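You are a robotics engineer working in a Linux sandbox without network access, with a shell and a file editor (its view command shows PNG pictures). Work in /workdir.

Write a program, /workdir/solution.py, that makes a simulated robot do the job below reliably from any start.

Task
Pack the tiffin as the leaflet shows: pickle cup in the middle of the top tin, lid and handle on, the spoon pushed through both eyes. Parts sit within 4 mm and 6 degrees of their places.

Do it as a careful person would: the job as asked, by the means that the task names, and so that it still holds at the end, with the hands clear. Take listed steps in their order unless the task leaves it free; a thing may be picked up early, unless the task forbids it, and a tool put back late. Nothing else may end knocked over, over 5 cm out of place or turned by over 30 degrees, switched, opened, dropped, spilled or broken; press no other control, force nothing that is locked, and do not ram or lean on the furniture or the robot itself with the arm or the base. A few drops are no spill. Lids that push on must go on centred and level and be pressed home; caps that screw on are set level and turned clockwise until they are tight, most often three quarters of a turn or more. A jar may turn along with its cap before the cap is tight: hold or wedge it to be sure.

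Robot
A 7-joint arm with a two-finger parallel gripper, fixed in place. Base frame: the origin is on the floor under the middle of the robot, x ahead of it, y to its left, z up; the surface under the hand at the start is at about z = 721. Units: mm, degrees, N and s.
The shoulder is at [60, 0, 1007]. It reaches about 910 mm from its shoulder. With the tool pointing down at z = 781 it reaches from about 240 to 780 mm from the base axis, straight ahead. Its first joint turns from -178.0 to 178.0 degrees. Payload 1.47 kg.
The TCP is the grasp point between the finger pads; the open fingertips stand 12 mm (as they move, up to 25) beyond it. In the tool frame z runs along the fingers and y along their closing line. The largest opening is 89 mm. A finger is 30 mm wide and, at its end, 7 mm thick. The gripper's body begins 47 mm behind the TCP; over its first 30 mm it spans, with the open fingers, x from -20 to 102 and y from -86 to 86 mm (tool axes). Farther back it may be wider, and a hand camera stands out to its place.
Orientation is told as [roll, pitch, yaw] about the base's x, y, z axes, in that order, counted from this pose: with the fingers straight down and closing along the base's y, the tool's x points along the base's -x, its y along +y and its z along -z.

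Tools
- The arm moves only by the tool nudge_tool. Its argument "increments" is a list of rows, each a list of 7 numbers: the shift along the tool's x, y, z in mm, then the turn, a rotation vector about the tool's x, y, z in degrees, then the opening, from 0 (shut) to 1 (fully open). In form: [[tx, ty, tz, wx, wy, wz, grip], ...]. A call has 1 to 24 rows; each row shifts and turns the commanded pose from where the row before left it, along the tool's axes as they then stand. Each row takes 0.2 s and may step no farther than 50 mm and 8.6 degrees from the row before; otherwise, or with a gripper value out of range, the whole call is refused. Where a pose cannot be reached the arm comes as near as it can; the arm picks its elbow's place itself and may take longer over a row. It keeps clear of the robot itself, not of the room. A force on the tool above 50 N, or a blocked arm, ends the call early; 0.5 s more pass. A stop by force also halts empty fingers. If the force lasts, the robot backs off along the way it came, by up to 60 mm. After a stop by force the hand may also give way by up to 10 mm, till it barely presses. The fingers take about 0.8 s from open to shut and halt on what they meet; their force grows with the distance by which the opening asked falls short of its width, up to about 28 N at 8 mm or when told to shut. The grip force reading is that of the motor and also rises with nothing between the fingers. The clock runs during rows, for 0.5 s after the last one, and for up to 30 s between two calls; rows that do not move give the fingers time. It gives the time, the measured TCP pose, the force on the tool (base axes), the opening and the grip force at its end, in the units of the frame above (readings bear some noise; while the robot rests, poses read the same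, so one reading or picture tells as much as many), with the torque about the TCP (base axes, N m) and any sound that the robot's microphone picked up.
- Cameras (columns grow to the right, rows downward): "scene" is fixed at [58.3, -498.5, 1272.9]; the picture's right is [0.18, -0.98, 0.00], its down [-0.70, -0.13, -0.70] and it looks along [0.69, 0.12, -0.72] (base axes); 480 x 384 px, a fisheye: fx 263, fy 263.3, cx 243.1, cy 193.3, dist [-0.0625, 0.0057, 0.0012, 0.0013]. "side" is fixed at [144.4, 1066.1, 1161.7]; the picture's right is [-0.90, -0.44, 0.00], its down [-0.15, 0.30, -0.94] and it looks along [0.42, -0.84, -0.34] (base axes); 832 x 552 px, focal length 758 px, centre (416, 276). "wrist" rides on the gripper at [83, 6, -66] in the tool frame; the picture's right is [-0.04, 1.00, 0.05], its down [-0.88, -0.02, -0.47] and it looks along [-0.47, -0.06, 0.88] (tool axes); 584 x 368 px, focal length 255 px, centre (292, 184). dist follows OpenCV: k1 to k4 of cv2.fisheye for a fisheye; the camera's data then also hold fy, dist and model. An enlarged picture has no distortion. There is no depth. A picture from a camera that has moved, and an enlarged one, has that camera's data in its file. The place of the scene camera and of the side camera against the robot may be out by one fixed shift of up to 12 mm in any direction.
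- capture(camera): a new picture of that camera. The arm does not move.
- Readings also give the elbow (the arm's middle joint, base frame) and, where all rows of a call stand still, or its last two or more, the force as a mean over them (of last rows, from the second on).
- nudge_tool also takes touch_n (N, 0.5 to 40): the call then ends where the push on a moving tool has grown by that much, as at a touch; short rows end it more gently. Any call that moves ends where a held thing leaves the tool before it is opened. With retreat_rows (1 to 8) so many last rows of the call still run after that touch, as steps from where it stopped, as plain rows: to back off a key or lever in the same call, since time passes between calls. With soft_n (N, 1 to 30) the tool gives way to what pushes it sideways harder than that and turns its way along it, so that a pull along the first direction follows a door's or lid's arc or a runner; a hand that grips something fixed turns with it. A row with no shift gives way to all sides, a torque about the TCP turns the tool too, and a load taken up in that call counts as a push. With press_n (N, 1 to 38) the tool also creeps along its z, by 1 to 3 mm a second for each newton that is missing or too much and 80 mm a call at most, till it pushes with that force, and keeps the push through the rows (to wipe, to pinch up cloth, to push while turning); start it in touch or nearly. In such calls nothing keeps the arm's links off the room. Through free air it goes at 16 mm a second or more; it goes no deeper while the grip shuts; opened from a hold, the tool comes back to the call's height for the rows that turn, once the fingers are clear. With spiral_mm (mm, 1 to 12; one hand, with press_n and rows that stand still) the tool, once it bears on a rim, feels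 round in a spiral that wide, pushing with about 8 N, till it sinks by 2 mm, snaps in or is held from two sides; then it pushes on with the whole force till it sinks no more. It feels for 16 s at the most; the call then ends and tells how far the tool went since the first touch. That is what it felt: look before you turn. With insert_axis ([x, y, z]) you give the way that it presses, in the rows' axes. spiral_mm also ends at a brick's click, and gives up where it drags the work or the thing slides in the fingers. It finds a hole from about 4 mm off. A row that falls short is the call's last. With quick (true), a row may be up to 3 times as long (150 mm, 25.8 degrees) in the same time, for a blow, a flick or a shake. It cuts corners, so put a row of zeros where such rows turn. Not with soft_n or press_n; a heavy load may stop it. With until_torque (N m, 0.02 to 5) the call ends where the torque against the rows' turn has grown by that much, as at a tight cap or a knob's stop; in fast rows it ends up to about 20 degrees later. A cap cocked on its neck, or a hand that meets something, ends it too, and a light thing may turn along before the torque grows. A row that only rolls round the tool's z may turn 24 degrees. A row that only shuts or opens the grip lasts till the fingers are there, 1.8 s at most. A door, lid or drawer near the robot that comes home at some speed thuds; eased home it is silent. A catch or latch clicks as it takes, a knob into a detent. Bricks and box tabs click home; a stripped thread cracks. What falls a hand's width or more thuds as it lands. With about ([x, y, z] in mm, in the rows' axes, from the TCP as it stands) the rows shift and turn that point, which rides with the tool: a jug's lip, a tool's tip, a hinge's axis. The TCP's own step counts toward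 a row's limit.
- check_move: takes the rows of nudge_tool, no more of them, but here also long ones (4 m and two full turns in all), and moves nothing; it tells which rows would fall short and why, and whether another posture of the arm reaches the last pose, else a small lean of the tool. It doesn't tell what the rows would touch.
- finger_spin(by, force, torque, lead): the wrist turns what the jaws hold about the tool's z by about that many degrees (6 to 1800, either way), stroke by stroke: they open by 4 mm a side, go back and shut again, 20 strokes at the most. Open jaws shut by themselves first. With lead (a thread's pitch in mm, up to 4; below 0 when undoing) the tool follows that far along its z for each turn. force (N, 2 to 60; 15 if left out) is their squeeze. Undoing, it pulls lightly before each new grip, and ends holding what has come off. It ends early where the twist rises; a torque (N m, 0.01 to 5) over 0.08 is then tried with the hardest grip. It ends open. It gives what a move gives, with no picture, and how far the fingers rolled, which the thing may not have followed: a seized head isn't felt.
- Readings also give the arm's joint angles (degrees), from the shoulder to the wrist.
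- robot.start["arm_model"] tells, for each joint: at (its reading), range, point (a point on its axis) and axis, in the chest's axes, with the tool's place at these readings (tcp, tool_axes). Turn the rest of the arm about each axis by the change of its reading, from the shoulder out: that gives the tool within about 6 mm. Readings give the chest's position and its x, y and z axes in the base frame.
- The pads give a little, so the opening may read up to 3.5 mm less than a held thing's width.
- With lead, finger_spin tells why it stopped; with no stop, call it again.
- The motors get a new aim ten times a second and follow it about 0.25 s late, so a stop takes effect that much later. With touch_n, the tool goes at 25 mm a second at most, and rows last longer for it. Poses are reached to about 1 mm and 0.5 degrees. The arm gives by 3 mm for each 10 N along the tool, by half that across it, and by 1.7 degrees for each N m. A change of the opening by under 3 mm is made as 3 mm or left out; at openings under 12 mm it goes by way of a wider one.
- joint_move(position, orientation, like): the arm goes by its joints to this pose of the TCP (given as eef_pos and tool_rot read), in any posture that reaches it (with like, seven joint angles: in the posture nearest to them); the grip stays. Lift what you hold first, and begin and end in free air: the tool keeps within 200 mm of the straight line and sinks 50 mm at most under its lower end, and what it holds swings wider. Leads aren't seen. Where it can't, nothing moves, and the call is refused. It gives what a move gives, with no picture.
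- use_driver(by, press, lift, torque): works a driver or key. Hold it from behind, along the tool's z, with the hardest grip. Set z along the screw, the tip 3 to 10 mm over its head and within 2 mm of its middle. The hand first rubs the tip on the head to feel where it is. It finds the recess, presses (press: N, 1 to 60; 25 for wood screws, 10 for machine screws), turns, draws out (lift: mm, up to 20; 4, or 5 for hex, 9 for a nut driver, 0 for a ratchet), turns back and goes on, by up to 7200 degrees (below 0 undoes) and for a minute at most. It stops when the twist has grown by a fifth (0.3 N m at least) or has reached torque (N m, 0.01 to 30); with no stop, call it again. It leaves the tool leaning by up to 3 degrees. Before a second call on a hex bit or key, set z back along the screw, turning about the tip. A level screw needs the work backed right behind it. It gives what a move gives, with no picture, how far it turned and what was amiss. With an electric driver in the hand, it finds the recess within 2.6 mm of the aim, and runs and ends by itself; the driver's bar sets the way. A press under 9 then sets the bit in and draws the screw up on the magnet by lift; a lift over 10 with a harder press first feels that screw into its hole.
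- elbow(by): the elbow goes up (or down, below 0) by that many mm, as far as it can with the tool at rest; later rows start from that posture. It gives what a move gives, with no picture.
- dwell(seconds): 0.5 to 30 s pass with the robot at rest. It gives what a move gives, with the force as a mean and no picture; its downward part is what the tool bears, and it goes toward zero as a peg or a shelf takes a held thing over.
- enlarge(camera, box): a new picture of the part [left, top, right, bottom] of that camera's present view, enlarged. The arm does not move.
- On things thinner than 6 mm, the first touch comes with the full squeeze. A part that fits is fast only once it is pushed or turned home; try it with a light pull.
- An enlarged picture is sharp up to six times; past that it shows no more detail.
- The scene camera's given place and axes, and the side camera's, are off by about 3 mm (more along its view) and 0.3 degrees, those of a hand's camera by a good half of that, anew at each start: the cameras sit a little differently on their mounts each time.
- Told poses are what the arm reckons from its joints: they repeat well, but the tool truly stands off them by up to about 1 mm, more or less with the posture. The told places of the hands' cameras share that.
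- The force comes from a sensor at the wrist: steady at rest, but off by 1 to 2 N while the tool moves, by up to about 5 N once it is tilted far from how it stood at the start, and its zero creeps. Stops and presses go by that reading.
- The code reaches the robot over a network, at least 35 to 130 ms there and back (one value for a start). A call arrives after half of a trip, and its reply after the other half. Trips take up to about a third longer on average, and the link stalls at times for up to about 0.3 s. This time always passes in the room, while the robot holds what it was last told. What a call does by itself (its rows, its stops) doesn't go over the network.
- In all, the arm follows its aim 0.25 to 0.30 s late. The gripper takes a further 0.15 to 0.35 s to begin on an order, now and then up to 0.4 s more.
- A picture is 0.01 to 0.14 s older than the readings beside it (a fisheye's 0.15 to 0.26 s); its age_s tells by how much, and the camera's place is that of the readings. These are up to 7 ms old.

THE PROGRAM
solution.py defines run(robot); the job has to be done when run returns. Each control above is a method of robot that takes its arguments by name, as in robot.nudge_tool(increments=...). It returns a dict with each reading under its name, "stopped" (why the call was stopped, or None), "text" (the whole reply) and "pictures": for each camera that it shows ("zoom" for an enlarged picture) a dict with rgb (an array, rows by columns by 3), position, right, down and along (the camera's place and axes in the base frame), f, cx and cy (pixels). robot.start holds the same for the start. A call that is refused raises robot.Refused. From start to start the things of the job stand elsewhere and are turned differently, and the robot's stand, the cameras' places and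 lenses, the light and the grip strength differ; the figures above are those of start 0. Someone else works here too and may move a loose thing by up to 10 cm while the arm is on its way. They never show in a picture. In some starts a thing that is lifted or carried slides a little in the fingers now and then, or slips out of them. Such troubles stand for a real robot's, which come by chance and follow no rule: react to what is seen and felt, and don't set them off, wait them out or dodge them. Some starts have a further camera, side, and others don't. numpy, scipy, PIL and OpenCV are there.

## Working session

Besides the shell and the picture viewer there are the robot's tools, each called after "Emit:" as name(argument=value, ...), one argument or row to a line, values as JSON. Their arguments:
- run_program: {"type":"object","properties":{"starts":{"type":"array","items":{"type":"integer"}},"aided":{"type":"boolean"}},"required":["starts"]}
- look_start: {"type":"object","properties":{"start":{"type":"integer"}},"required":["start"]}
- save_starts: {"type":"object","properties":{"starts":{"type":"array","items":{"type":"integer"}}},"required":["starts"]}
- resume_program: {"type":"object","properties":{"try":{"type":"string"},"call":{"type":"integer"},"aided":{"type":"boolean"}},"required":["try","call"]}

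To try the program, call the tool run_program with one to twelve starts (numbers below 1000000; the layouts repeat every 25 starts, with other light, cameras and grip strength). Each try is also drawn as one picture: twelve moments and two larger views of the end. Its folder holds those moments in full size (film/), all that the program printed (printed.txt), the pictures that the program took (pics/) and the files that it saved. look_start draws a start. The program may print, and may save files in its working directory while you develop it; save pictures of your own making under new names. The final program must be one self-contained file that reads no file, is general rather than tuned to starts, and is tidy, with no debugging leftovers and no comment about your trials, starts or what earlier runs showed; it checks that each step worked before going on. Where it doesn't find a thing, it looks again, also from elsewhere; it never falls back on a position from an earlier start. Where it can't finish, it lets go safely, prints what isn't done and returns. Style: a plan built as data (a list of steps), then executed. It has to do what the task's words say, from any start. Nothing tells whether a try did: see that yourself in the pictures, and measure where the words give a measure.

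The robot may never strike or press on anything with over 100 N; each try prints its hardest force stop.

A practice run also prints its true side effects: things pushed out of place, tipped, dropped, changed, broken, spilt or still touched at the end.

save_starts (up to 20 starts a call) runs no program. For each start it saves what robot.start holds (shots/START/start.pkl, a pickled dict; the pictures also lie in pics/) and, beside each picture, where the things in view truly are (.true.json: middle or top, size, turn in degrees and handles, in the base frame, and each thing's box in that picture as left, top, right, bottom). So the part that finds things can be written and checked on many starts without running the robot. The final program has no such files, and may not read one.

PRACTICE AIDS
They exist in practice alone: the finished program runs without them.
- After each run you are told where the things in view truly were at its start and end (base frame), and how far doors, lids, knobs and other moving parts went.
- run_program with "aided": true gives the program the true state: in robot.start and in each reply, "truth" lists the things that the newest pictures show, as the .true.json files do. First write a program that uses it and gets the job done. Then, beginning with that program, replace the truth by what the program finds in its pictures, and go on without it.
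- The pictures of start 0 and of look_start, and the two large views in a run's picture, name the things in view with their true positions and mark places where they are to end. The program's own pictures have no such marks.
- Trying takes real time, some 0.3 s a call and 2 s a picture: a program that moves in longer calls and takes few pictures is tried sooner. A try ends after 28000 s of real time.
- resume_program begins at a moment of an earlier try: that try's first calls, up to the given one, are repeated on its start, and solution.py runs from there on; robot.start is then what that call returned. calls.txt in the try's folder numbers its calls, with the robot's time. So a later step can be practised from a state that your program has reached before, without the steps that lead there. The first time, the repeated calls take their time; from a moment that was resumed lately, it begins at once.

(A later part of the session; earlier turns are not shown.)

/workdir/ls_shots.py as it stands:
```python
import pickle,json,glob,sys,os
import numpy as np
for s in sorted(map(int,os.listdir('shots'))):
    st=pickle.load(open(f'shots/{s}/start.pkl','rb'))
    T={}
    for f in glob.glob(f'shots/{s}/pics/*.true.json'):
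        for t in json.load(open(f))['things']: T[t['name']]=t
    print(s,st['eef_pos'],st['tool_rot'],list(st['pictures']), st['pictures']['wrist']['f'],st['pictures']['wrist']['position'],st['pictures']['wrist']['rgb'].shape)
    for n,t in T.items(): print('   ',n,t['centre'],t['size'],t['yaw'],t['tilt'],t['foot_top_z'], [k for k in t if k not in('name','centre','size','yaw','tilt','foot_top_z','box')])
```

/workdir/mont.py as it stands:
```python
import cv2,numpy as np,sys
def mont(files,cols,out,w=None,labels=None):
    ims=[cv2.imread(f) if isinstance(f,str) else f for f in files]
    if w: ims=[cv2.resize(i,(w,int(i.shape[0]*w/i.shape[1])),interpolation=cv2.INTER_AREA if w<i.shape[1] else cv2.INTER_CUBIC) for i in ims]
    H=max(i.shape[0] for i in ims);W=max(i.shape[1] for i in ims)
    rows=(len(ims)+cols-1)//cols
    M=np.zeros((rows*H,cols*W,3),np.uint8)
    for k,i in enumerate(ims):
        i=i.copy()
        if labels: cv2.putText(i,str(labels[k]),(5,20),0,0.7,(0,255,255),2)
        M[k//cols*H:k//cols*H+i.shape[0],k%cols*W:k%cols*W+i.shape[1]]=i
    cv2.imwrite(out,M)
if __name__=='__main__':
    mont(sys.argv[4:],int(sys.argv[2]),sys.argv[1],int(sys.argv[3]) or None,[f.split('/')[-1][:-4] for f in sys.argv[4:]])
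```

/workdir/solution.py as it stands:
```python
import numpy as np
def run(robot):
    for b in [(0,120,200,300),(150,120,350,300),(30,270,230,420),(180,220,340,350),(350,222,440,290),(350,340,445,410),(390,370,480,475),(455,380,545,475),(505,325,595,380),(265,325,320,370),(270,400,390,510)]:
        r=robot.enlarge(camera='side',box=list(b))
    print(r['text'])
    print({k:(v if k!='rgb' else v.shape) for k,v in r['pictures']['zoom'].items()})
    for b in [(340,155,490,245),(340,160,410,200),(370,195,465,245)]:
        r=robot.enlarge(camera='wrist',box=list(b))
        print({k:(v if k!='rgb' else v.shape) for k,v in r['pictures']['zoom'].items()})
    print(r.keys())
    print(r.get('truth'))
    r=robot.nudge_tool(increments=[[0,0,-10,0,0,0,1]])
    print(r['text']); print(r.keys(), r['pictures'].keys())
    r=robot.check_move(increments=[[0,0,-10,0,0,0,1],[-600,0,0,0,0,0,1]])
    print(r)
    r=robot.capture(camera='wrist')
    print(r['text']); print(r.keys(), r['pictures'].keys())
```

View /workdir/v/a.png

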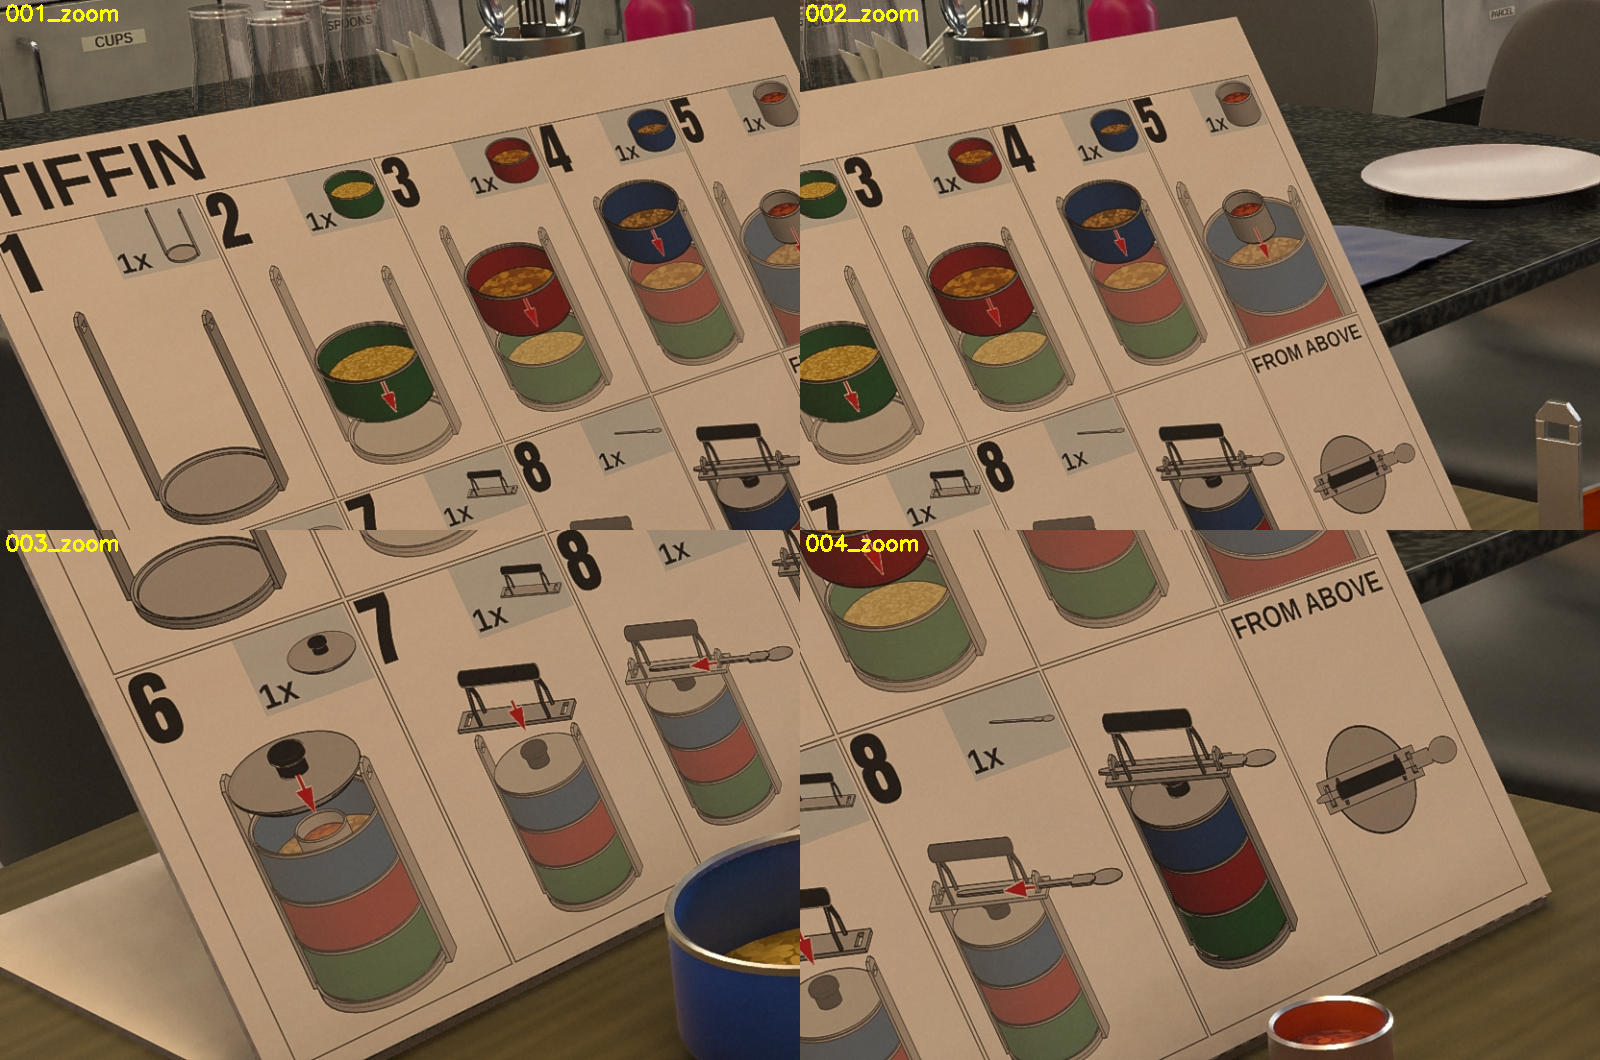

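View /workdir/v/b.png

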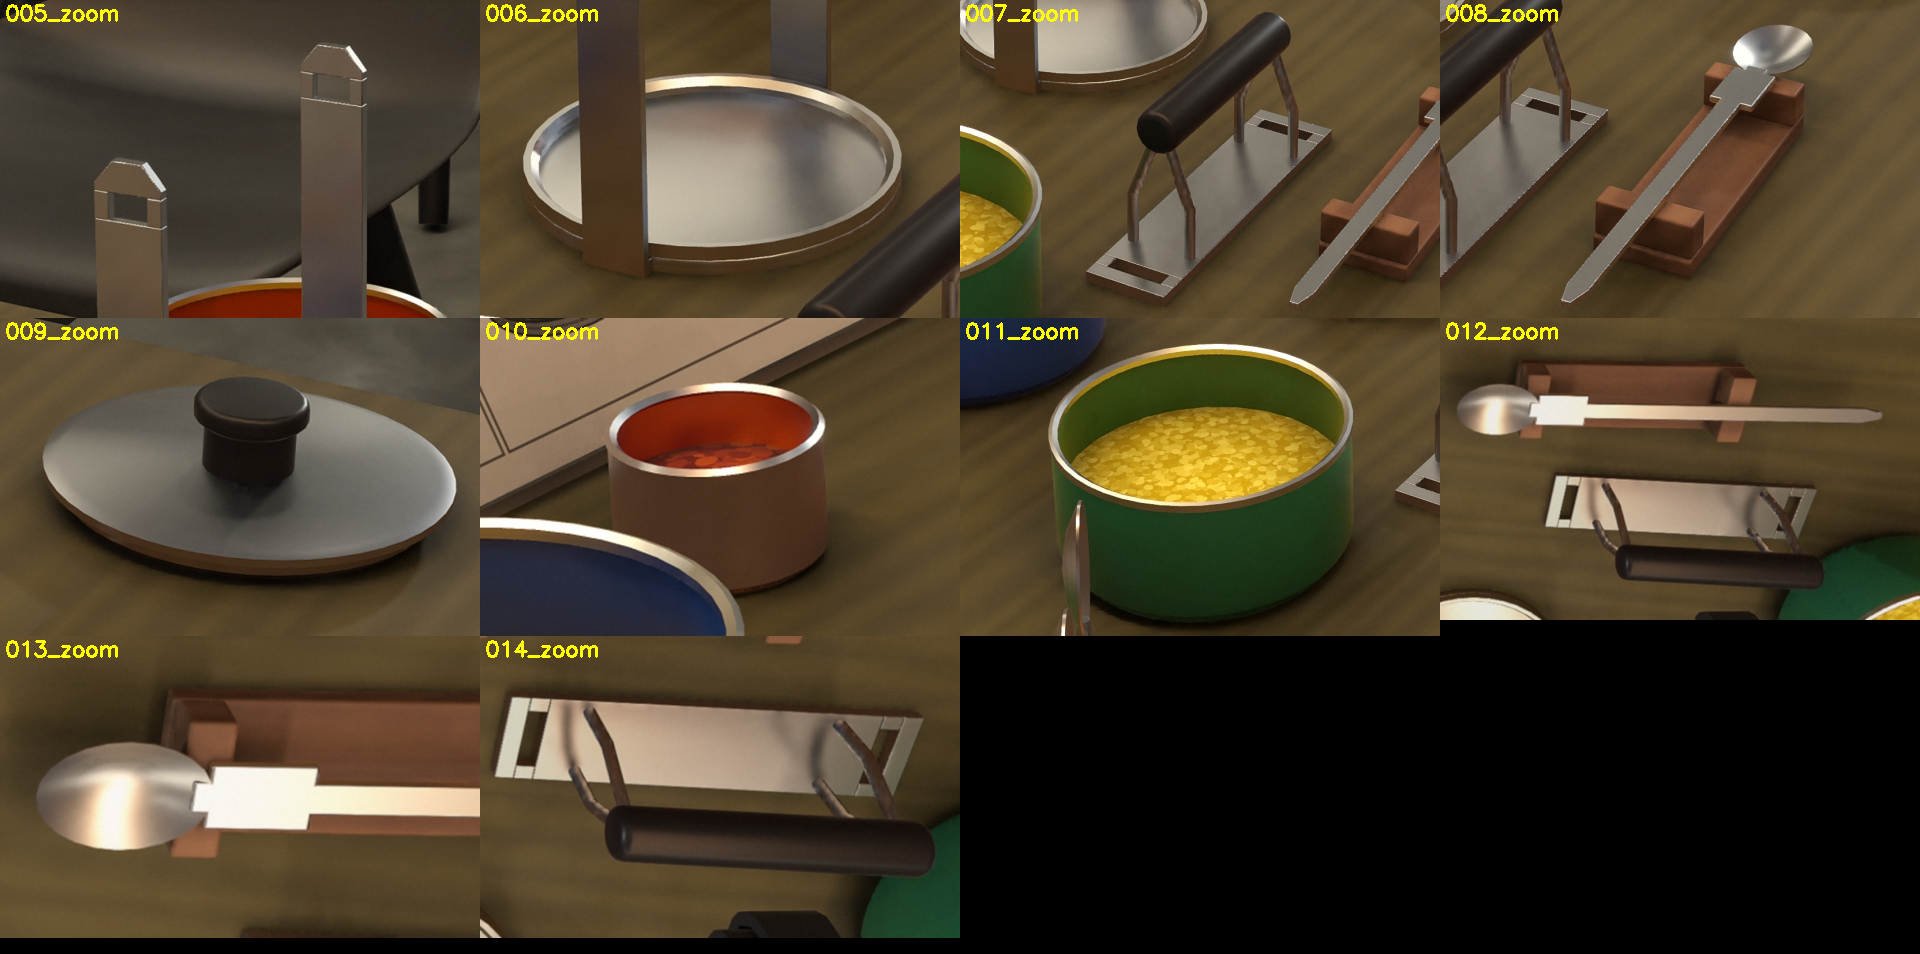

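```bash
cd /workdir; mkdir -p dev; cat > dev/base.py <<'E'
import numpy as np, cv2, pickle, time
from scipy.spatial.transform import Rotation as Rot
DOWN=np.diag([-1.,1,-1])
def rotz(a): return Rot.from_euler('z',a,degrees=True).as_matrix()
def tool(yaw,pitch=0,roll=0): return rotz(yaw)@DOWN@Rot.from_euler('yx',[pitch,roll],degrees=True).as_matrix()
def project(c,P):
    d=np.atleast_2d(P)-c['position']; z=d@c['along']
    return np.stack([c['cx']+c['f']*(d@c['right'])/z,c['cy']+c['f']*(d@c['down'])/z],1)
class Arm:
    def __init__(s,robot):
        s.robot=robot; s.take(robot.start); s.grip=min(1,robot.start['opening']/88.8)
        if robot.start['grasp_force']>5: s.grip=0
        s.T={t['name']:t for t in robot.start.get('truth',[])}
    def take(s,r):
        s.r=r; s.p=np.array(r['eef_pos']); s.R=Rot.from_euler('xyz',r['tool_rot'],degrees=True).as_matrix()@DOWN
        return r
    def show(s,tag=''):
        r=s.r; print(tag,r['time'],r['eef_pos'],r['tool_rot'],'F',r['contact_force'],'M',r['moment'],'o',r['opening'],r['grasp_force'],r['joint angles'],r['stopped'],r.get('sound',''))
    def move(s,p,R=None,step=30,turn=7,**kw):
        R=s.R if R is None else R; p=np.array(p,float)
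        while True:
            w=Rot.from_matrix(s.R.T@R).as_rotvec(); d=p-s.p
            n=int(max(1,np.ceil(np.linalg.norm(d)/step),np.ceil(np.degrees(np.linalg.norm(w))/turn)))
            rows=[[*((s.R@Rot.from_rotvec(w*i/n).as_matrix()).T@d/n),*np.degrees(w/n),s.grip] for i in range(min(n,24))]
            r=s.take(s.robot.nudge_tool(increments=[[float(v) for v in q] for q in rows],**kw))
            if n<=24 or r['stopped']: return r
    def jaw(s,mm):
        s.grip=min(1,mm/88.8)
        return s.take(s.robot.nudge_tool(increments=[[0,0,0,0,0,0,s.grip]]*3))
    def dwell(s,t=0.5): return s.take(s.robot.dwell(seconds=t))
    def cap(s,cam='wrist'):
        r=s.robot.capture(camera=cam); s.T.update({t['name']:t for t in r.get('truth',[])}); return r['pictures'][cam]
    def zoom(s,P,rad,cam='wrist'):
        c=s.robot.start['pictures'][cam] if cam!='wrist' and cam in s.robot.start['pictures'] else s.cap(cam)
        u,v=project(c,P)[0]; h=rad*c['f']/((np.array(P)-c['position'])@c['along']); H,W=c['rgb'].shape[:2]; w=h*W/H
        r=s.robot.enlarge(camera=cam,box=[int(max(0,u-w)),int(max(0,v-h)),int(min(W,u+w)),int(min(H,v+h))]); s.T.update({t['name']:t for t in r.get('truth',[])}); return r['pictures']['zoom']
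E
cat > dev/e1.py <<'E'
def run(robot):
    a=Arm(robot); a.show()
    for i in range(4):
        a.take(robot.nudge_tool(increments=[[0,0,0,0,0,0,1]])); a.show('zero')
    for i in range(4):
        a.take(robot.nudge_tool(increments=[[0.3,0,0,0,0,0,1]])); a.show('.3')
    P=np.array([300,640,1000.])
    a.move(P,tool(20)); a.show('moved'); a.dwell(); a.show(); a.dwell(); a.show()
    a.move(P,tool(20)); a.show('again'); a.dwell(); a.show()
    a.move(P,tool(20)); a.show('again'); a.dwell(); a.show()
    a.zoom(P+[-20,0,90],130,'side')
    a.move(P,tool(-70)); a.dwell();a.show()
    a.zoom(P+[0,0,90],130,'side'); a.cap()
    for o in (50,22,0):
        a.jaw(o); a.show(o); a.zoom(P+[0,0,50],90,'side'); a.zoom(a.p,35)
    a.move(P,tool(20)); a.dwell();a.show()
    a.zoom(P+[0,0,20],50,'side')
    a.move(P,tool(-250)); a.dwell();a.show()
    a.zoom(P+[0,0,90],130,'side')
E
cat dev/base.py dev/e1.py > solution.py; python3 -c "
import pickle
for s in range(25):
    st=pickle.load(open(f'shots/{s}/start.pkl','rb'));print(s,st['joint angles'],st['chest position'],st['pictures']['wrist']['along'])"
```

```text
0 [49.2, -27.2, 0.4, 136.6, 0.2, 70.4, -130.5] [0.2, 0.1, 1007.0] [ 0.4663 -0.0592 -0.8826]
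1 [71.1, -15.5, -0.8, 114.2, -0.3, 81.3, -109.6] [-0.2, -0.2, 1006.9] [ 0.5511  0.014  -0.8344]
2 [7.3, 0.9, 23.3, 95.3, -0.4, 84.0, -149.4] [-0.1, 0.0, 1007.1] [ 0.4413 -0.0531 -0.8958]
3 [61.9, -20.1, -0.1, 116.9, 0.0, 83.2, -118.1] [-0.1, 0.0, 1006.9] [ 0.528   0.0196 -0.849 ]
4 [54.4, -5.9, 0.8, 114.8, 0.1, 71.1, -124.8] [-0.0, -0.0, 1007.0] [ 0.5371 -0.0214 -0.8433]
5 [84.4, -11.8, 0.4, 124.5, 0.1, 67.4, -95.2] [-0.0, 0.0, 1006.8] [ 0.521   0.0511 -0.852 ]
6 [44.3, -0.2, 2.4, 112.1, 0.0, 68.2, -133.3] [0.1, -0.0, 1007.1] [ 0.5621 -0.0229 -0.8268]
7 [90.3, -43.8, -64.7, 124.5, -39.4, 80.5, -138.6] [-0.0, -0.0, 1007.0] [ 0.4687 -0.0062 -0.8833]
8 [84.9, -43.2, -62.4, 122.9, -37.8, 82.6, -143.6] [0.0, -0.0, 1006.9] [ 0.4725  0.0357 -0.8806]
9 [-43.8, -13.9, 14.2, 120.2, 3.6, 73.4, 149.0] [0.1, -0.0, 1007.0] [ 0.5638  0.0455 -0.8247]
10 [84.9, -41.9, -60.3, 119.2, -35.6, 85.7, -144.6] [-0.1, 0.0, 1007.0] [ 0.4693 -0.0635 -0.8808]
11 [89.0, -32.7, -56.8, 108.9, -26.9, 90.4, -143.2] [0.1, -0.2, 1006.8] [ 0.4747  0.0079 -0.8801]
12 [97.4, 6.5, 0.3, 95.8, 0.0, 77.8, -82.4] [0.1, -0.1, 1007.0] [ 0.4795  0.0058 -0.8776]
13 [87.5, -1.8, 0.3, 113.0, 0.0, 68.8, -92.2] [-0.1, 0.1, 1007.0] [ 0.4705 -0.0397 -0.8815]
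14 [32.5, 0.4, 1.3, 101.6, 0.0, 77.9, -146.2] [0.1, -0.1, 1007.0] [ 0.4822 -0.0364 -0.8752]
15 [53.8, 3.6, 2.1, 94.8, -0.1, 81.6, -124.1] [-0.1, 0.0, 1007.0] [ 0.5584 -0.0037 -0.8296]
16 [48.5, -13.4, -12.9, 118.2, -3.1, 75.0, -143.2] [-0.0, -0.1, 1006.9] [ 0.5093 -0.0489 -0.8592]
17 [39.0, 1.5, 2.0, 100.5, -0.1, 78.0, -139.0] [-0.0, 0.0, 1007.0] [ 0.4934  0.0185 -0.8697]
18 [87.1, 7.4, 0.6, 98.0, -0.1, 74.6, -92.4] [-0.1, -0.0, 1006.9] [ 0.44   -0.047  -0.8968]
19 [65.0, -19.1, -0.4, 115.9, -0.1, 83.2, -115.4] [-0.0, 0.0, 1007.1] [ 0.5471 -0.01   -0.837 ]
20 [91.2, 6.7, 0.2, 99.7, -0.1, 73.5, -88.6] [-0.0, 0.0, 1007.1] [ 0.5335  0.0221 -0.8455]
21 [73.7, 1.7, 2.4, 110.7, -0.1, 67.6, -103.9] [0.0, 0.0, 1006.9] [ 0.506  -0.0304 -0.862 ]
22 [85.4, -13.6, 0.7, 119.6, 0.2, 74.0, -93.9] [-0.1, -0.4, 1007.0] [ 0.5651  0.0012 -0.825 ]
23 [99.3, -11.6, 0.2, 118.4, 0.0, 73.1, -80.6] [-0.2, 0.1, 1007.2] [ 0.5159 -0.0321 -0.856 ]
24 [54.7, -14.0, -20.1, 120.6, -4.9, 72.5, -143.3] [-0.0, 0.1, 1007.1] [ 0.5492 -0.0542 -0.834 ]
```

Emit:
run_program(
  starts=[0],
  aided=true,
)

```text
start 0: the program ran to its end; ended at 31 s after 38 calls; force stops 0; side effects: none; picture: runs/004_start0/film.png
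truly, at the start (base frame, mm): tiffin frame middle [535.0, 332.0, 809.0], turned -90.0 degrees; green tiffin tin middle [496.0, 540.0, 745.0], turned -20.0 degrees; red tiffin tin middle [602.0, 172.0, 745.0], turned -21.0 degrees; blue tiffin tin middle [647.0, 468.0, 745.0], turned -45.0 degrees; pickle cup middle [684.0, 337.0, 734.0], turned 84.0 degrees; tiffin lid middle [383.0, 184.0, 735.0], turned 161.0 degrees; tiffin handle middle [431.0, 429.0, 750.0], turned -94.0 degrees; locking spoon middle [369.0, 407.0, 739.0], turned -92.0 degrees; spoon rest middle [369.0, 395.0, 730.0], turned -92.0 degrees
truly, at the end (base frame, mm): tiffin frame middle [535.0, 332.0, 809.0], turned -90.0 degrees; green tiffin tin middle [496.0, 540.0, 745.0], turned -20.0 degrees; red tiffin tin middle [602.0, 172.0, 745.0], turned -21.0 degrees; blue tiffin tin middle [647.0, 468.0, 745.0], turned -45.0 degrees; pickle cup middle [684.0, 337.0, 734.0], turned 84.0 degrees; tiffin lid middle [383.0, 184.0, 735.0], turned 161.0 degrees; tiffin handle middle [431.0, 429.0, 750.0], turned -94.0 degrees; locking spoon middle [369.0, 407.0, 739.0], turned -92.0 degrees; carrier handle middle [381.0, 779.0, 798.0], turned 31.0 degrees; stirring spoon middle [432.0, 696.0, 787.0], turned -59.0 degrees; stirring spoon middle [409.0, 734.0, 787.0], turned -59.0 degrees; spoon block middle [405.0, 740.0, 739.0], turned -59.0 degrees; spacer sleeve middle [482.0, 776.0, 738.0], turned -28.0 degrees; green pot lid middle [553.0, 672.0, 735.0], turned 28.0 degrees; spoon rest middle [369.0, 395.0, 730.0], turned -92.0 degrees; green fennel pot middle [571.0, 774.0, 756.0], turned 1.0 degrees
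.1, -0.1, 0.0] F [-0.1, 0.0, 0.1] M [0.0, -0.02, 0.0] o 88.8 0.0 [49.2, -27.2, 0.4, 136.6, 0.2, 70.4, -130.5] None 
.3 4.7 [278.9, 258.0, 1004.3] [0.1, -0.1, 0.0] F [0.0, 0.1, -0.2] M [-0.01, 0.0, 0.0] o 88.8 0.0 [49.2, -27.2, 0.4, 136.6, 0.2, 70.4, -130.5] None 
.3 5.5 [277.8, 257.8, 1004.4] [0.1, -0.2, 0.1] F [0.2, 0.0, 0.1] M [-0.01, 0.02, -0.01] o 88.8 0.0 [49.3, -27.4, 0.5, 136.7, 0.2, 70.5, -130.4] None 
.3 6.3 [277.9, 257.8, 1004.4] [0.1, -0.1, 0.1] F [0.0, 0.1, -0.1] M [-0.02, -0.01, 0.0] o 88.8 0.0 [49.3, -27.4, 0.5, 136.7, 0.2, 70.5, -130.4] None 
moved 9.6 [299.8, 635.6, 999.3] [0.1, 0.0, 19.8] F [0.6, 0.4, 0.4] M [-0.07, 0.06, -0.01] o 88.8 0.0 [67.6, 59.1, 8.4, 21.5, -7.3, 99.6, -129.0] None 
 10.6 [299.3, 635.3, 999.3] [-0.1, -0.1, 19.7] F [0.1, 0.1, -0.1] M [-0.01, 0.02, 0.0] o 88.8 0.1 [67.8, 59.0, 8.3, 21.7, -7.4, 99.6, -128.9] None 
 11.7 [299.3, 635.3, 999.4] [-0.1, -0.1, 19.7] F [0.3, 0.3, -0.1] M [-0.03, 0.04, -0.01] o 88.8 0.1 [67.8, 59.0, 8.3, 21.7, -7.4, 99.6, -128.9] None 
again 12.4 [299.4, 635.3, 999.4] [-0.1, -0.1, 19.7] F [0.2, 0.0, -0.3] M [0.01, 0.02, -0.01] o 88.8 0.0 [67.8, 59.0, 8.3, 21.7, -7.4, 99.6, -128.9] None 
 13.5 [299.3, 635.3, 999.4] [-0.1, -0.1, 19.7] F [0.1, 0.1, -0.1] M [-0.01, 0.01, -0.01] o 88.8 0.1 [67.8, 59.0, 8.3, 21.7, -7.4, 99.6, -128.9] None 
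again 14.3 [299.1, 636.1, 999.2] [0.0, -0.1, 19.7] F [0.1, 0.0, -0.1] M [0.01, 0.02, -0.02] o 88.8 0.1 [67.8, 58.8, 8.3, 22.0, -7.3, 99.3, -128.8] None 
 15.3 [299.2, 636.0, 999.2] [0.0, -0.1, 19.7] F [0.1, 0.0, 0.0] M [0.01, 0.02, -0.01] o 88.8 0.0 [67.8, 58.8, 8.3, 22.0, -7.3, 99.3, -128.8] None 
 18.6 [298.9, 636.4, 998.8] [0.1, 0.1, -28.5] F [0.1, 0.2, 0.0] M [-0.04, 0.01, -0.01] o 88.8 0.0 [69.4, 56.6, 0.1, 26.0, 0.0, 97.3, -82.1] None 
50 20.5 [298.9, 636.4, 998.8] [0.1, 0.1, -28.5] F [0.2, 0.2, -0.2] M [-0.02, 0.03, 0.0] o 50.0 0.1 [69.4, 56.6, 0.1, 26.0, 0.0, 97.3, -82.1] None 
22 22.2 [298.9, 636.4, 998.8] [0.1, 0.1, -28.5] F [0.3, 0.0, -0.1] M [0.0, 0.03, 0.0] o 21.8 0.1 [69.4, 56.6, 0.1, 26.0, 0.0, 97.3, -82.1] None 
0 23.9 [298.9, 636.4, 998.8] [0.1, 0.1, -28.5] F [0.4, 0.2, 0.0] M [-0.04, 0.04, 0.0] o 0.0 22.8 [69.4, 56.6, 0.1, 26.0, 0.0, 97.3, -82.1] None 
 26.9 [299.2, 637.0, 998.7] [0.2, -0.1, 6.1] F [0.2, 0.2, -0.2] M [-0.02, 0.02, -0.01] o 0.0 22.9 [68.8, 56.6, 2.7, 26.1, -2.3, 97.1, -116.1] None 
 31.1 [298.7, 637.3, 999.5] [0.2, -0.6, 75.5] F [0.2, 0.1, -0.1] M [-0.02, 0.02, -0.01] o 0.0 22.1 [58.4, 62.7, 59.1, 23.7, -51.5, 103.1, -176.3] None
```

Emit:
save_starts(
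  starts=[25,36,37,1012],
)

```text
shots/25: start.pkl, pics/000_scene.true.json, pics/000_wrist.true.json, pics/000_side.true.json
shots/36: start.pkl, pics/000_scene.true.json, pics/000_wrist.true.json, pics/000_side.true.json
shots/37: start.pkl, pics/000_scene.true.json, pics/000_wrist.true.json, pics/000_side.true.json
shots/1012: start.pkl, pics/000_scene.true.json, pics/000_wrist.true.json, pics/000_side.true.json
```

```bash
cd /workdir; head -8 runs/004_start0/printed.txt | cut -c1-100; cut -c1-250 runs/004_start0/calls.txt | sed -n 8,20p; python3 ls_shots.py | sed 's/\.0//g; s/tiffin //; s/ \[\]//' | tail -42;  python3 mont.py v/a.png 3 640 $(ls runs/004_start0/pics/*zoom*.png)
```

```text
 0.0 [278.8, 258.0, 1004.3] [0.1, -0.1, 0.1] F [0.0, 0.0, 0.0] M [0.0, 0.0, 0.0] o 88.8 0.0 [49.2, -
zero 0.8 [278.9, 258.0, 1004.3] [0.1, -0.1, 0.0] F [0.2, 0.0, 0.0] M [0.0, 0.02, -0.01] o 88.8 0.0 [
zero 1.6 [278.9, 258.0, 1004.3] [0.1, -0.1, 0.0] F [0.0, 0.0, 0.0] M [0.01, 0.0, 0.0] o 88.8 0.1 [49
zero 2.4 [278.9, 258.0, 1004.3] [0.1, -0.1, 0.0] F [0.0, -0.1, 0.0] M [0.01, 0.0, 0.0] o 88.8 0.0 [4
zero 3.1 [278.9, 258.0, 1004.3] [0.1, -0.1, 0.0] F [-0.1, 0.0, 0.1] M [0.01, -0.02, 0.0] o 88.8 0.0 
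.3 3.9 [278.9, 258.0, 1004.3] [0.1, -0.1, 0.0] F [-0.1, 0.0, 0.1] M [0.0, -0.02, 0.0] o 88.8 0.0 [49
.3 4.7 [278.9, 258.0, 1004.3] [0.1, -0.1, 0.0] F [0.0, 0.1, -0.2] M [-0.01, 0.0, 0.0] o 88.8 0.0 [49
.3 5.5 [277.8, 257.8, 1004.4] [0.1, -0.2, 0.1] F [0.2, 0.0, 0.1] M [-0.01, 0.02, -0.01] o 88.8 0.0 [
8 6.3 s nudge_tool
9 9.6 s nudge_tool
10 10.6 s dwell
11 11.7 s dwell
12 12.4 s nudge_tool
13 13.5 s dwell
14 14.3 s nudge_tool
15 15.3 s dwell
16 15.3 s enlarge
17 17.5 s nudge_tool
18 18.6 s dwell
19 18.6 s enlarge
20 18.7 s capture
25 [164.2, 494.6, 1068.2] [0, 0, 0] ['scene', 'wrist', 'side'] 222.6 [  74.7  492.3 1136.6] (368, 584, 3)
    frame [535, 332, 809] [110, 102, 176] -90 0 [721, 897]
    green tin [496, 540, 745] [100, 100, 48] -20 0 [721, 769]
    red tin [602, 172, 745] [100, 100, 48] -21 0 [721, 769]
    blue tin [647, 468, 745] [100, 100, 48] -45 0 [721, 769]
    pickle cup [684, 337, 734] [40, 40, 26] 84 0 [721, 747]
    lid [383, 184, 735] [100, 100, 27] 161 0 [721, 748]
    handle [431, 429, 750] [125, 30, 58] -94 0 [721, 779]
    locking spoon [369, 407, 739] [184, 24, 6] -92 0 [736, 742]
    spoon rest [369, 395, 730] [100, 32, 18] -92 0 [721, 739]
    stirring spoon [409, 734, 787] [24, 8, 120] -59 0 [727, 847]
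    carrier handle [381, 779, 798] [80, 26, 142] 31 0 [727, 869]
36 [250.2, 307.9, 1086.1] [0, 0, 0] ['scene', 'wrist', 'side'] 222 [ 164.8  304.  1156.2] (368, 584, 3)
    frame [595, 9, 819] [110, 102, 176] -23 0 [731, 907]
    green tin [485, -113, 755] [100, 100, 48] -23 0 [731, 779]
    red tin [683, 97, 755] [100, 100, 48] -142 0 [731, 779]
    blue tin [617, 266, 755] [100, 100, 48] 136 0 [731, 779]
    pickle cup [844, 140, 744] [40, 40, 26] -134 0 [731, 757]
    lid [359, -10, 745] [100, 100, 27] 67 0 [731, 758]
    handle [539, 108, 760] [125, 30, 58] -138 0 [731, 789]
    locking spoon [472, 200, 746] [184, 24, 6] -123 9 [729, 763]
    spoon rest [473, 178, 740] [100, 32, 18] -100 0 [731, 749]
37 [125.8, 423.5, 992.5] [0, 0, 0] ['scene', 'wrist', 'side'] 258.7 [  39.5  425.4 1062. ] (368, 584, 3)
    frame [448, 530, 804] [110, 102, 176] -103 0 [716, 892]
    green tin [495, 729, 740] [100, 100, 48] 6 0 [716, 764]
    red tin [300, 685, 740] [100, 100, 48] -98 0 [716, 764]
    blue tin [498, 370, 740] [100, 100, 48] 75 0 [716, 764]
    pickle cup [354, 491, 729] [40, 40, 26] 170 0 [716, 742]
    lid [347, 339, 729] [100, 100, 27] -32 0 [716, 743]
    handle [384, 614, 745] [125, 30, 58] 12 0 [716, 774]
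    locking spoon [200, 506, 730] [184, 24, 6] -85 10 [713, 747]
    spoon rest [214, 496, 725] [100, 32, 18] -50 0 [716, 734]
1012 [405.8, 347.1, 1077.3] [0, 0, 0.1] ['scene', 'wrist', 'side'] 220.6 [ 318.6  351.8 1145.9] (368, 584, 3)
    frame [448, 530, 804] [110, 102, 176] -103 0 [716, 892]
    green tin [495, 729, 740] [100, 100, 48] 6 0 [716, 764]
    red tin [301, 685, 740] [100, 100, 48] -98 0 [716, 764]
    blue tin [498, 370, 740] [100, 100, 48] 75 0 [716, 764]
    pickle cup [354, 491, 729] [40, 40, 26] 170 0 [716, 742]
    lid [347, 339, 729] [100, 100, 27] -32 0 [716, 743]
    handle [385, 614, 745] [125, 30, 58] 12 0 [716, 774]
    locking spoon [200, 506, 730] [184, 24, 6] -85 10 [713, 747]
    spoon rest [214, 496, 725] [100, 32, 18] -50 0 [716, 734]
```

View /workdir/v/a.png

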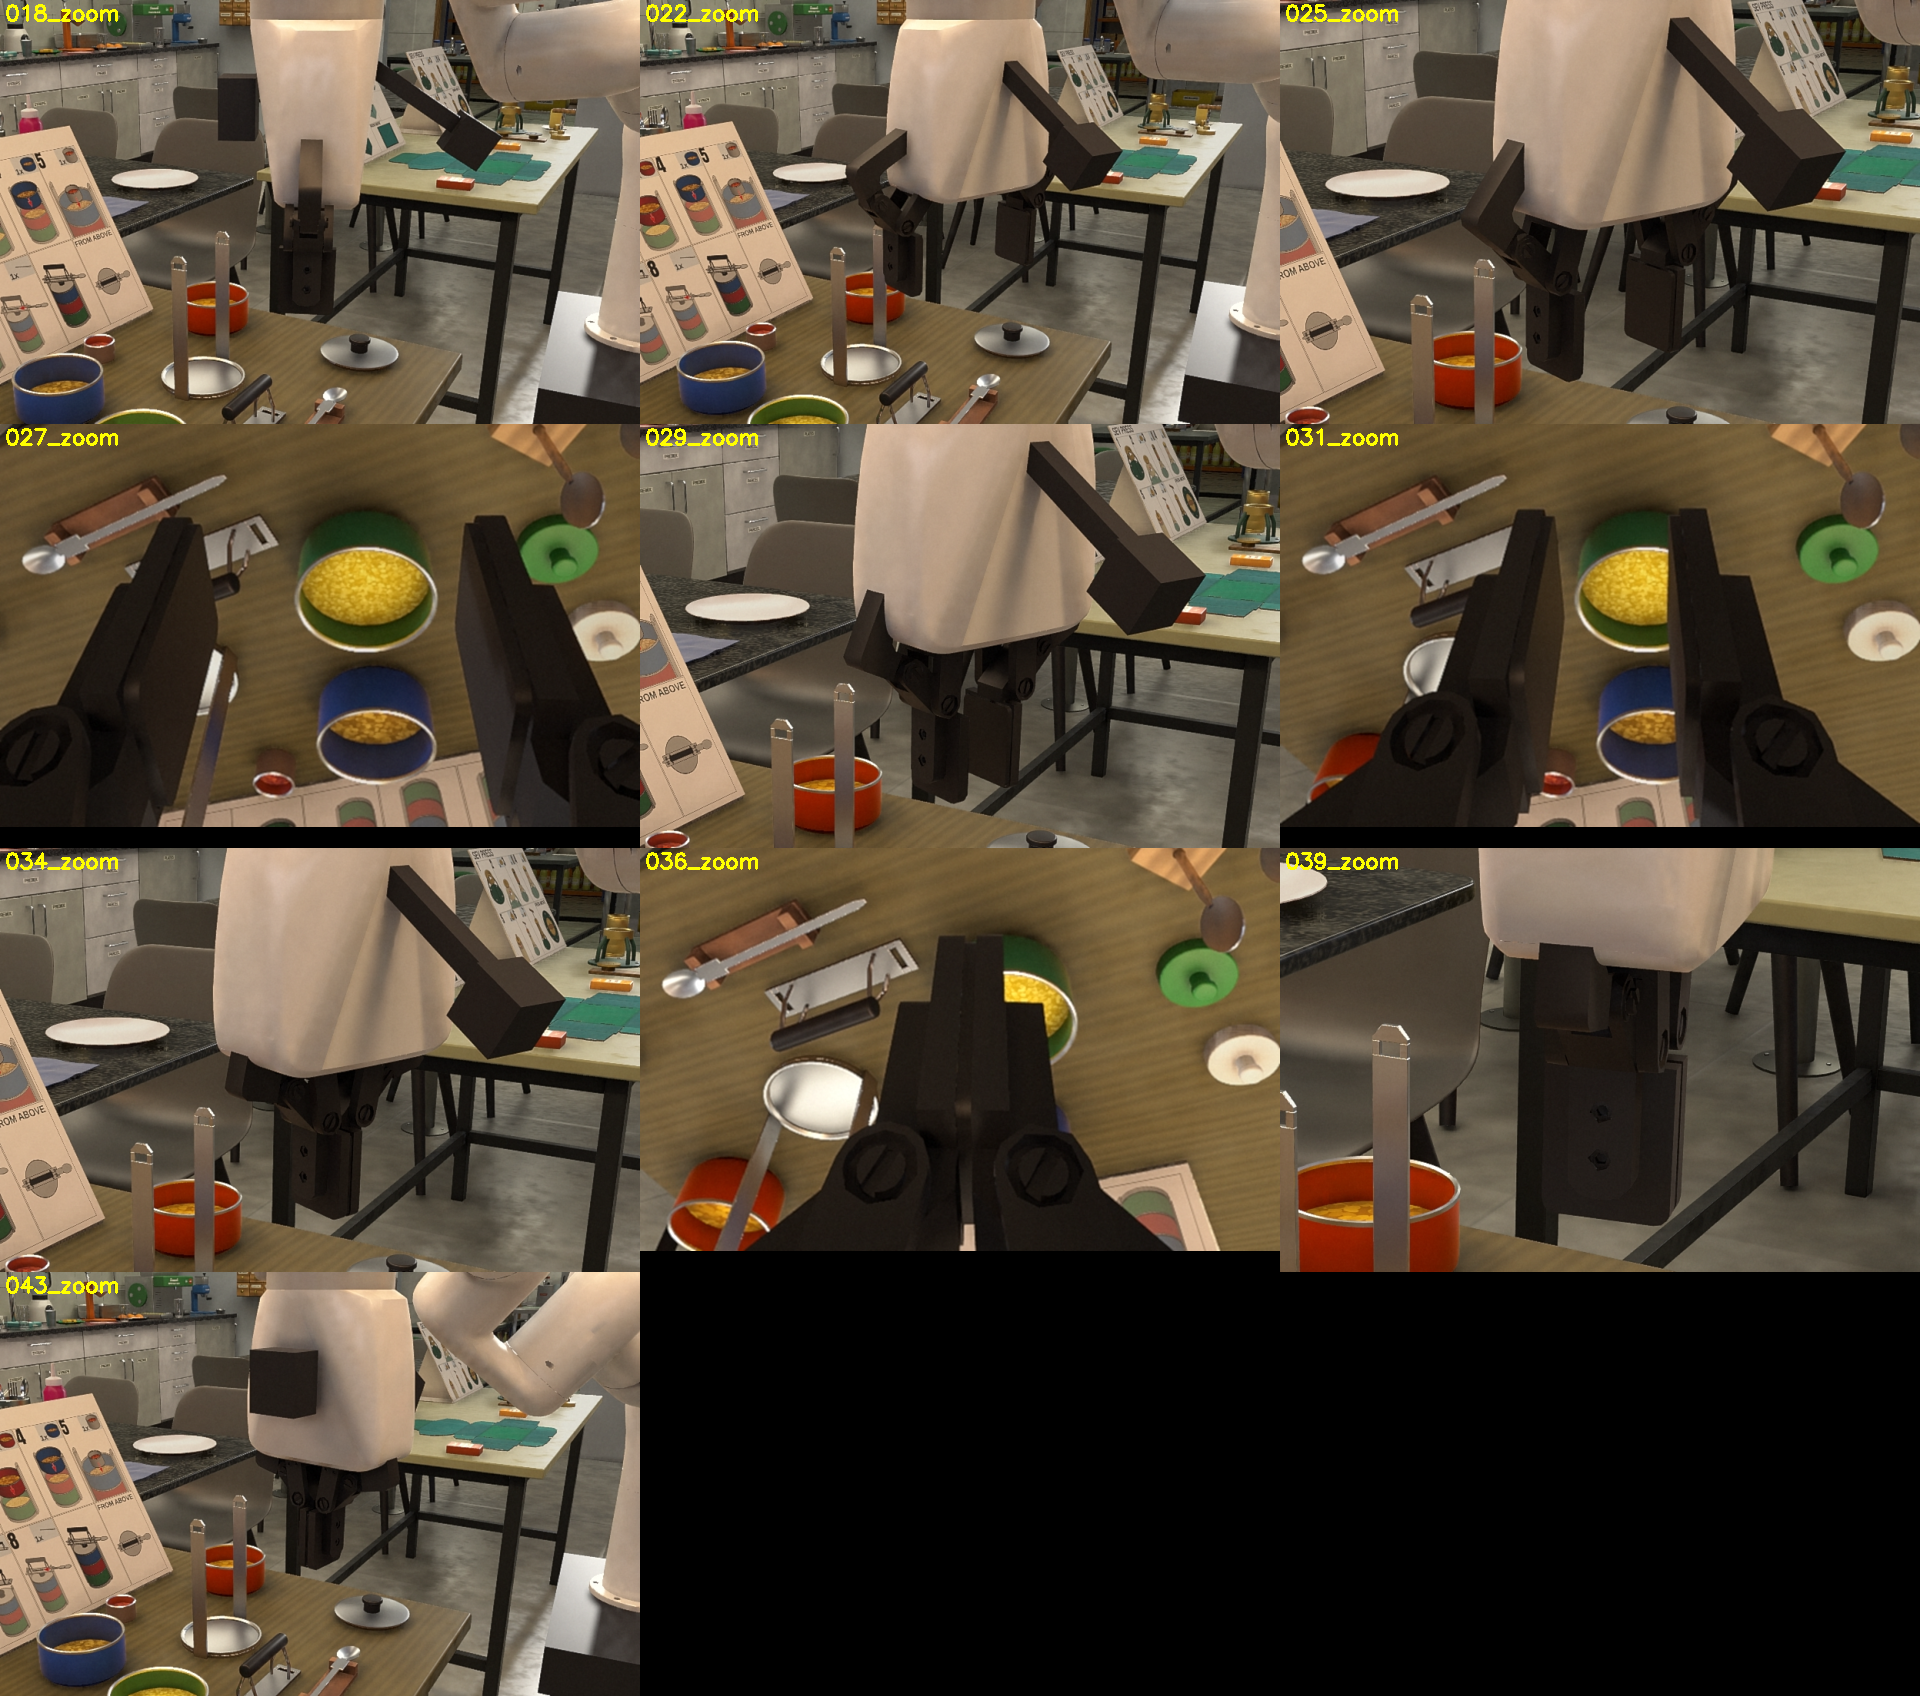

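```bash
cd /workdir; cat > dev/util.py <<'E'
import json,cv2,numpy as np,glob,sys,pickle,os
sys.path.insert(0,'/workdir'); sys.path.insert(0,'/workdir/dev')
from mont import mont
def load(f):
    f=f.replace('.png','').replace('.json','')
    c=json.load(open(f+'.json'))
    for k in('position','right','down','along'): c[k]=np.array(c[k])
    c['rgb']=cv2.imread(f+'.png')[...,::-1].copy(); return c
def ray(c,u,v): return c['along']+c['right']*(u-c['cx'])/c['f']+c['down']*(v-c['cy'])/c['f']
def hit(c,u,v,p0,n):
    d=ray(c,u,v); return c['position']+d*((np.array(p0)-c['position'])@n)/(d@n)
E
cd dev; python3 -c "
from util import *; from base import *
np.set_printoptions(precision=1,suppress=True)
c=load('../runs/004_start0/pics/018_zoom'); k=832/640
p=np.array([299.2, 636.0, 999.2]);R=tool(19.7)
for n,u,v,y in [('box',218,74,20),('box',218,140,20),('bodytop',250,25,0),('bodytop',383,25,0),('bodybot',272,205,0),('bodybot',362,205,0),('cam',503,138,15),('cam',476,172,15),('cam',437,143,15),('arm',380,65,0),('tip',293,305,48),('tip',332,305,48)]:
    print(n,R.T@(hit(c,u*k,v*k,p+R[:,1]*y,R[:,1])-p))
c=load('../runs/004_start0/pics/043_zoom')
p=np.array([298.7, 637.3, 999.5]);R=tool(75.5)
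for n,u,v,x in [('box',250,1350,-55),('box',296,1354,-55),('box',296,1417,-55),('body',409,1300,0),('body',248,1420,0),('body',412,1440,0)]:
    print(n,R.T@(hit(c,u*k,(v-1272)*k,p+R[:,0]*x,R[:,0])-p))
"; cd ..
cat > dev/e1.py <<'E'
def run(robot):
    np.set_printoptions(precision=2,suppress=True,linewidth=200)
    a=Arm(robot); a.show()
    P=np.array([450,330,1000.])
    a.move(P,tool(-60)); a.show('moved'); a.dwell(); a.show()
    cmd=P.copy(); R=tool(-60)
    rng=np.random.default_rng(0)
    def st(d,n=1):
        nonlocal cmd
        cmd=cmd+R@np.array(d,float)
        a.take(robot.nudge_tool(increments=[[*[float(x)/n for x in d],0,0,0,1]]*n)); e=a.p-cmd; r=a.r['tool_rot']
        a.take(robot.nudge_tool(increments=[[0,0,0,0,0,0,1]])); print(np.array(d),'err',R.T@e,r,'later',R.T@(a.p-cmd),a.r['tool_rot'])
    for i in range(10): st([.3,0,0])
    for i in range(6): st([-.5,0,0])
    for i in range(8): st([0,.4,0])
    for i in range(8): st([0,0,.4])
    for i in range(6): st([0,0,20*(-1)**i],2)
    for i in range(6): st([20*(-1)**i,0,0],2)
    for i in range(6): st([0,20*(-1)**i,0],2)
    print(a.move([400,700,1000],tool(-60))['text']); print(a.r.keys())
    p=a.p.copy(); a.take(robot.nudge_tool(increments=[[0,0,0,0,0,0,1]])); a.show()
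    a.move(P,tool(-60)); a.show('back')
    for y in (0,30,45,60,90,120):
        a.move(P,tool(y)); a.show(y); print(a.r['elbow'])
    print(a.r['text'])
    for y in (30,-30,-90,-150,-210,-270,-300):
        a.move(P,tool(y)); a.show(y); print(a.r['elbow'])
E
cat dev/base.py dev/e1.py > solution.py
```

```text
box [ -52.3   20.  -125.5]
box [-52.4  20.  -88.5]
bodytop [ -36.2    0.  -151.2]
bodytop [  38.9   -0.  -151.4]
bodybot [-21.3  -0.  -45.6]
bodybot [ 33.5  -0.  -47.2]
cam [108.   15.  -91.8]
cam [ 95.5  15.  -72.2]
cam [ 72.2  15.  -88.3]
arm [  38.7    0.  -129.7]
tip [-5.6 48.   1. ]
tip [16.7 48.   0. ]
box [ -55.   -13.2 -123.4]
box [ -55.    18.7 -123.2]
box [-55.   19.7 -89.9]
body [  -0.    53.1 -149.9]
body [ -0.  -60.9 -70.7]
body [ -0.   61.6 -74.1]
```

Emit:
run_program(
  starts=[0],
  aided=true,
)

```text
start 0: the program ran to its end; ended at 116 s after 118 calls; force stops 0; side effects: none; picture: runs/006_start0/film.png
truly, at the start (base frame, mm): tiffin frame middle [535.0, 332.0, 809.0], turned -90.0 degrees; green tiffin tin middle [496.0, 540.0, 745.0], turned -20.0 degrees; red tiffin tin middle [602.0, 172.0, 745.0], turned -21.0 degrees; blue tiffin tin middle [647.0, 468.0, 745.0], turned -45.0 degrees; pickle cup middle [684.0, 337.0, 734.0], turned 84.0 degrees; tiffin lid middle [383.0, 184.0, 735.0], turned 161.0 degrees; tiffin handle middle [431.0, 429.0, 750.0], turned -94.0 degrees; locking spoon middle [369.0, 407.0, 739.0], turned -92.0 degrees; spoon rest middle [369.0, 395.0, 730.0], turned -92.0 degrees
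truly, at the end (base frame, mm): tiffin frame middle [535.0, 332.0, 809.0], turned -90.0 degrees; green tiffin tin middle [496.0, 540.0, 745.0], turned -20.0 degrees; red tiffin tin middle [602.0, 172.0, 745.0], turned -21.0 degrees; blue tiffin tin middle [647.0, 468.0, 745.0], turned -45.0 degrees; pickle cup middle [684.0, 337.0, 734.0], turned 84.0 degrees; tiffin lid middle [383.0, 184.0, 735.0], turned 161.0 degrees; tiffin handle middle [431.0, 429.0, 750.0], turned -94.0 degrees; locking spoon middle [369.0, 407.0, 739.0], turned -92.0 degrees; spoon rest middle [369.0, 395.0, 730.0], turned -92.0 degrees; stirring spoon middle [432.0, 696.0, 787.0], turned -59.0 degrees; leaflet middle [829.0, 365.0, 854.0], turned -98.0 degrees; green pot lid middle [553.0, 672.0, 735.0], turned 28.0 degrees
2]
45 96.9 [450.2, 329.7, 1000.4] [0.0, 0.2, 45.1] F [0.5, 0.1, -0.3] M [-0.02, 0.08, -0.01] o 88.8 0.1 [-17.5, 14.1, 63.8, 102.8, -13.3, 71.5, -175.1] None 
[163.9, 17.0, 1285.9]
60 98.1 [449.9, 330.9, 1000.7] [-0.1, -0.1, 59.9] F [0.2, 0.5, 0.1] M [-0.06, 0.03, 0.0] o 88.8 0.2 [-29.2, 33.6, 87.2, 101.3, -34.4, 79.0, -175.1] None 
[229.0, -35.0, 1249.9]
90 99.7 [450.6, 328.2, 998.3] [0.3, 0.0, 82.5] F [0.6, 0.0, -0.2] M [0.01, 0.09, 0.0] o 88.8 0.0 [-9.0, 92.9, 129.5, 96.5, -88.0, 129.5, -175.2] None 
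[357.1, -5.9, 1024.9]
120 100.4 [450.1, 328.4, 998.3] [0.2, 0.1, 82.6] F [0.2, 0.2, -0.1] M [-0.02, 0.03, 0.01] o 88.8 0.0 [-9.0, 92.8, 129.3, 96.5, -88.0, 129.5, -175.2] None 
[357.1, -6.2, 1025.9]
time: 100.4
eef_pos: [450.1, 328.4, 998.3]
tool_rot: [0.2, 0.1, 82.6]
contact_force: [0.2, 0.2, -0.1]
moment: [-0.02, 0.03, 0.01]
opening: 88.8
grasp_force: 0.0
joint angles: [-9.0, 92.8, 129.3, 96.5, -88.0, 129.5, -175.2]
elbow: [357.1, -6.2, 1025.9]
out of reach, approached as far as the arm can: row 1 (row 1: joint 7 at its end (1 is at the shoulder); short by 0.0 mm and 6.0 degrees)
joints allow a turn about the tool's z of: [350.0, 0.0]
chest position: [0.2, 0.1, 1007.0]
chest axes: [[1.0, 0.0, 0.0], [0.0, 1.0, 0.0], [0.0, 0.0, 1.0]]
30 102.6 [449.7, 330.3, 1000.4] [0.0, -0.3, 29.9] F [0.4, 0.3, 0.1] M [-0.03, 0.05, 0.0] o 88.8 0.1 [-9.2, 92.2, 129.1, 96.7, -87.7, 128.9, -122.5] None 
[357.1, -7.1, 1029.1]
-30 105.0 [450.0, 330.2, 999.7] [-0.1, 0.2, -29.8] F [0.1, 0.3, -0.1] M [-0.04, 0.02, 0.0] o 88.8 0.1 [-9.9, 91.1, 127.8, 96.1, -86.3, 127.7, -62.9] None 
[356.0, -9.0, 1034.0]
-90 107.4 [449.5, 330.7, 1000.3] [-0.1, 0.0, -90.3] F [0.3, 0.1, 0.3] M [0.0, 0.04, 0.0] o 88.8 0.2 [-10.1, 90.6, 127.4, 96.2, -85.9, 127.3, -2.4] None 
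[356.0, -9.9, 1036.0]
-150 109.8 [450.8, 329.7, 1000.7] [0.2, 0.2, -149.6] F [0.3, 0.3, -0.1] M [-0.03, 0.06, 0.02] o 88.8 0.1 [-11.4, 89.1, 125.9, 96.4, -84.6, 125.6, 56.6] None 
[354.8, -15.9, 1041.9]
-210 112.1 [449.6, 329.7, 999.1] [0.2, 0.0, 149.7] F [0.2, 0.2, -0.1] M [-0.02, 0.02, 0.01] o 88.8 0.1 [-12.1, 88.1, 124.7, 96.4, -83.2, 124.4, 117.3] None 
[354.1, -19.2, 1046.0]
-270 114.5 [449.9, 330.6, 999.2] [0.2, 0.1, 90.3] F [0.2, 0.0, -0.5] M [0.0, 0.04, 0.01] o 88.8 0.0 [-17.6, 78.9, 116.5, 96.8, -74.4, 114.5, 175.0] None 
[343.9, -41.0, 1086.0]
-300 116.2 [450.0, 329.6, 1001.1] [-0.1, -0.1, 59.7] F [-0.3, -0.1, -0.2] M [0.01, -0.02, 0.01] o 88.8 0.0 [-25.9, 20.4, 75.8, 102.7, -20.7, 73.1, 175.6] None 
[184.8, -4.2, 1277.0]
```

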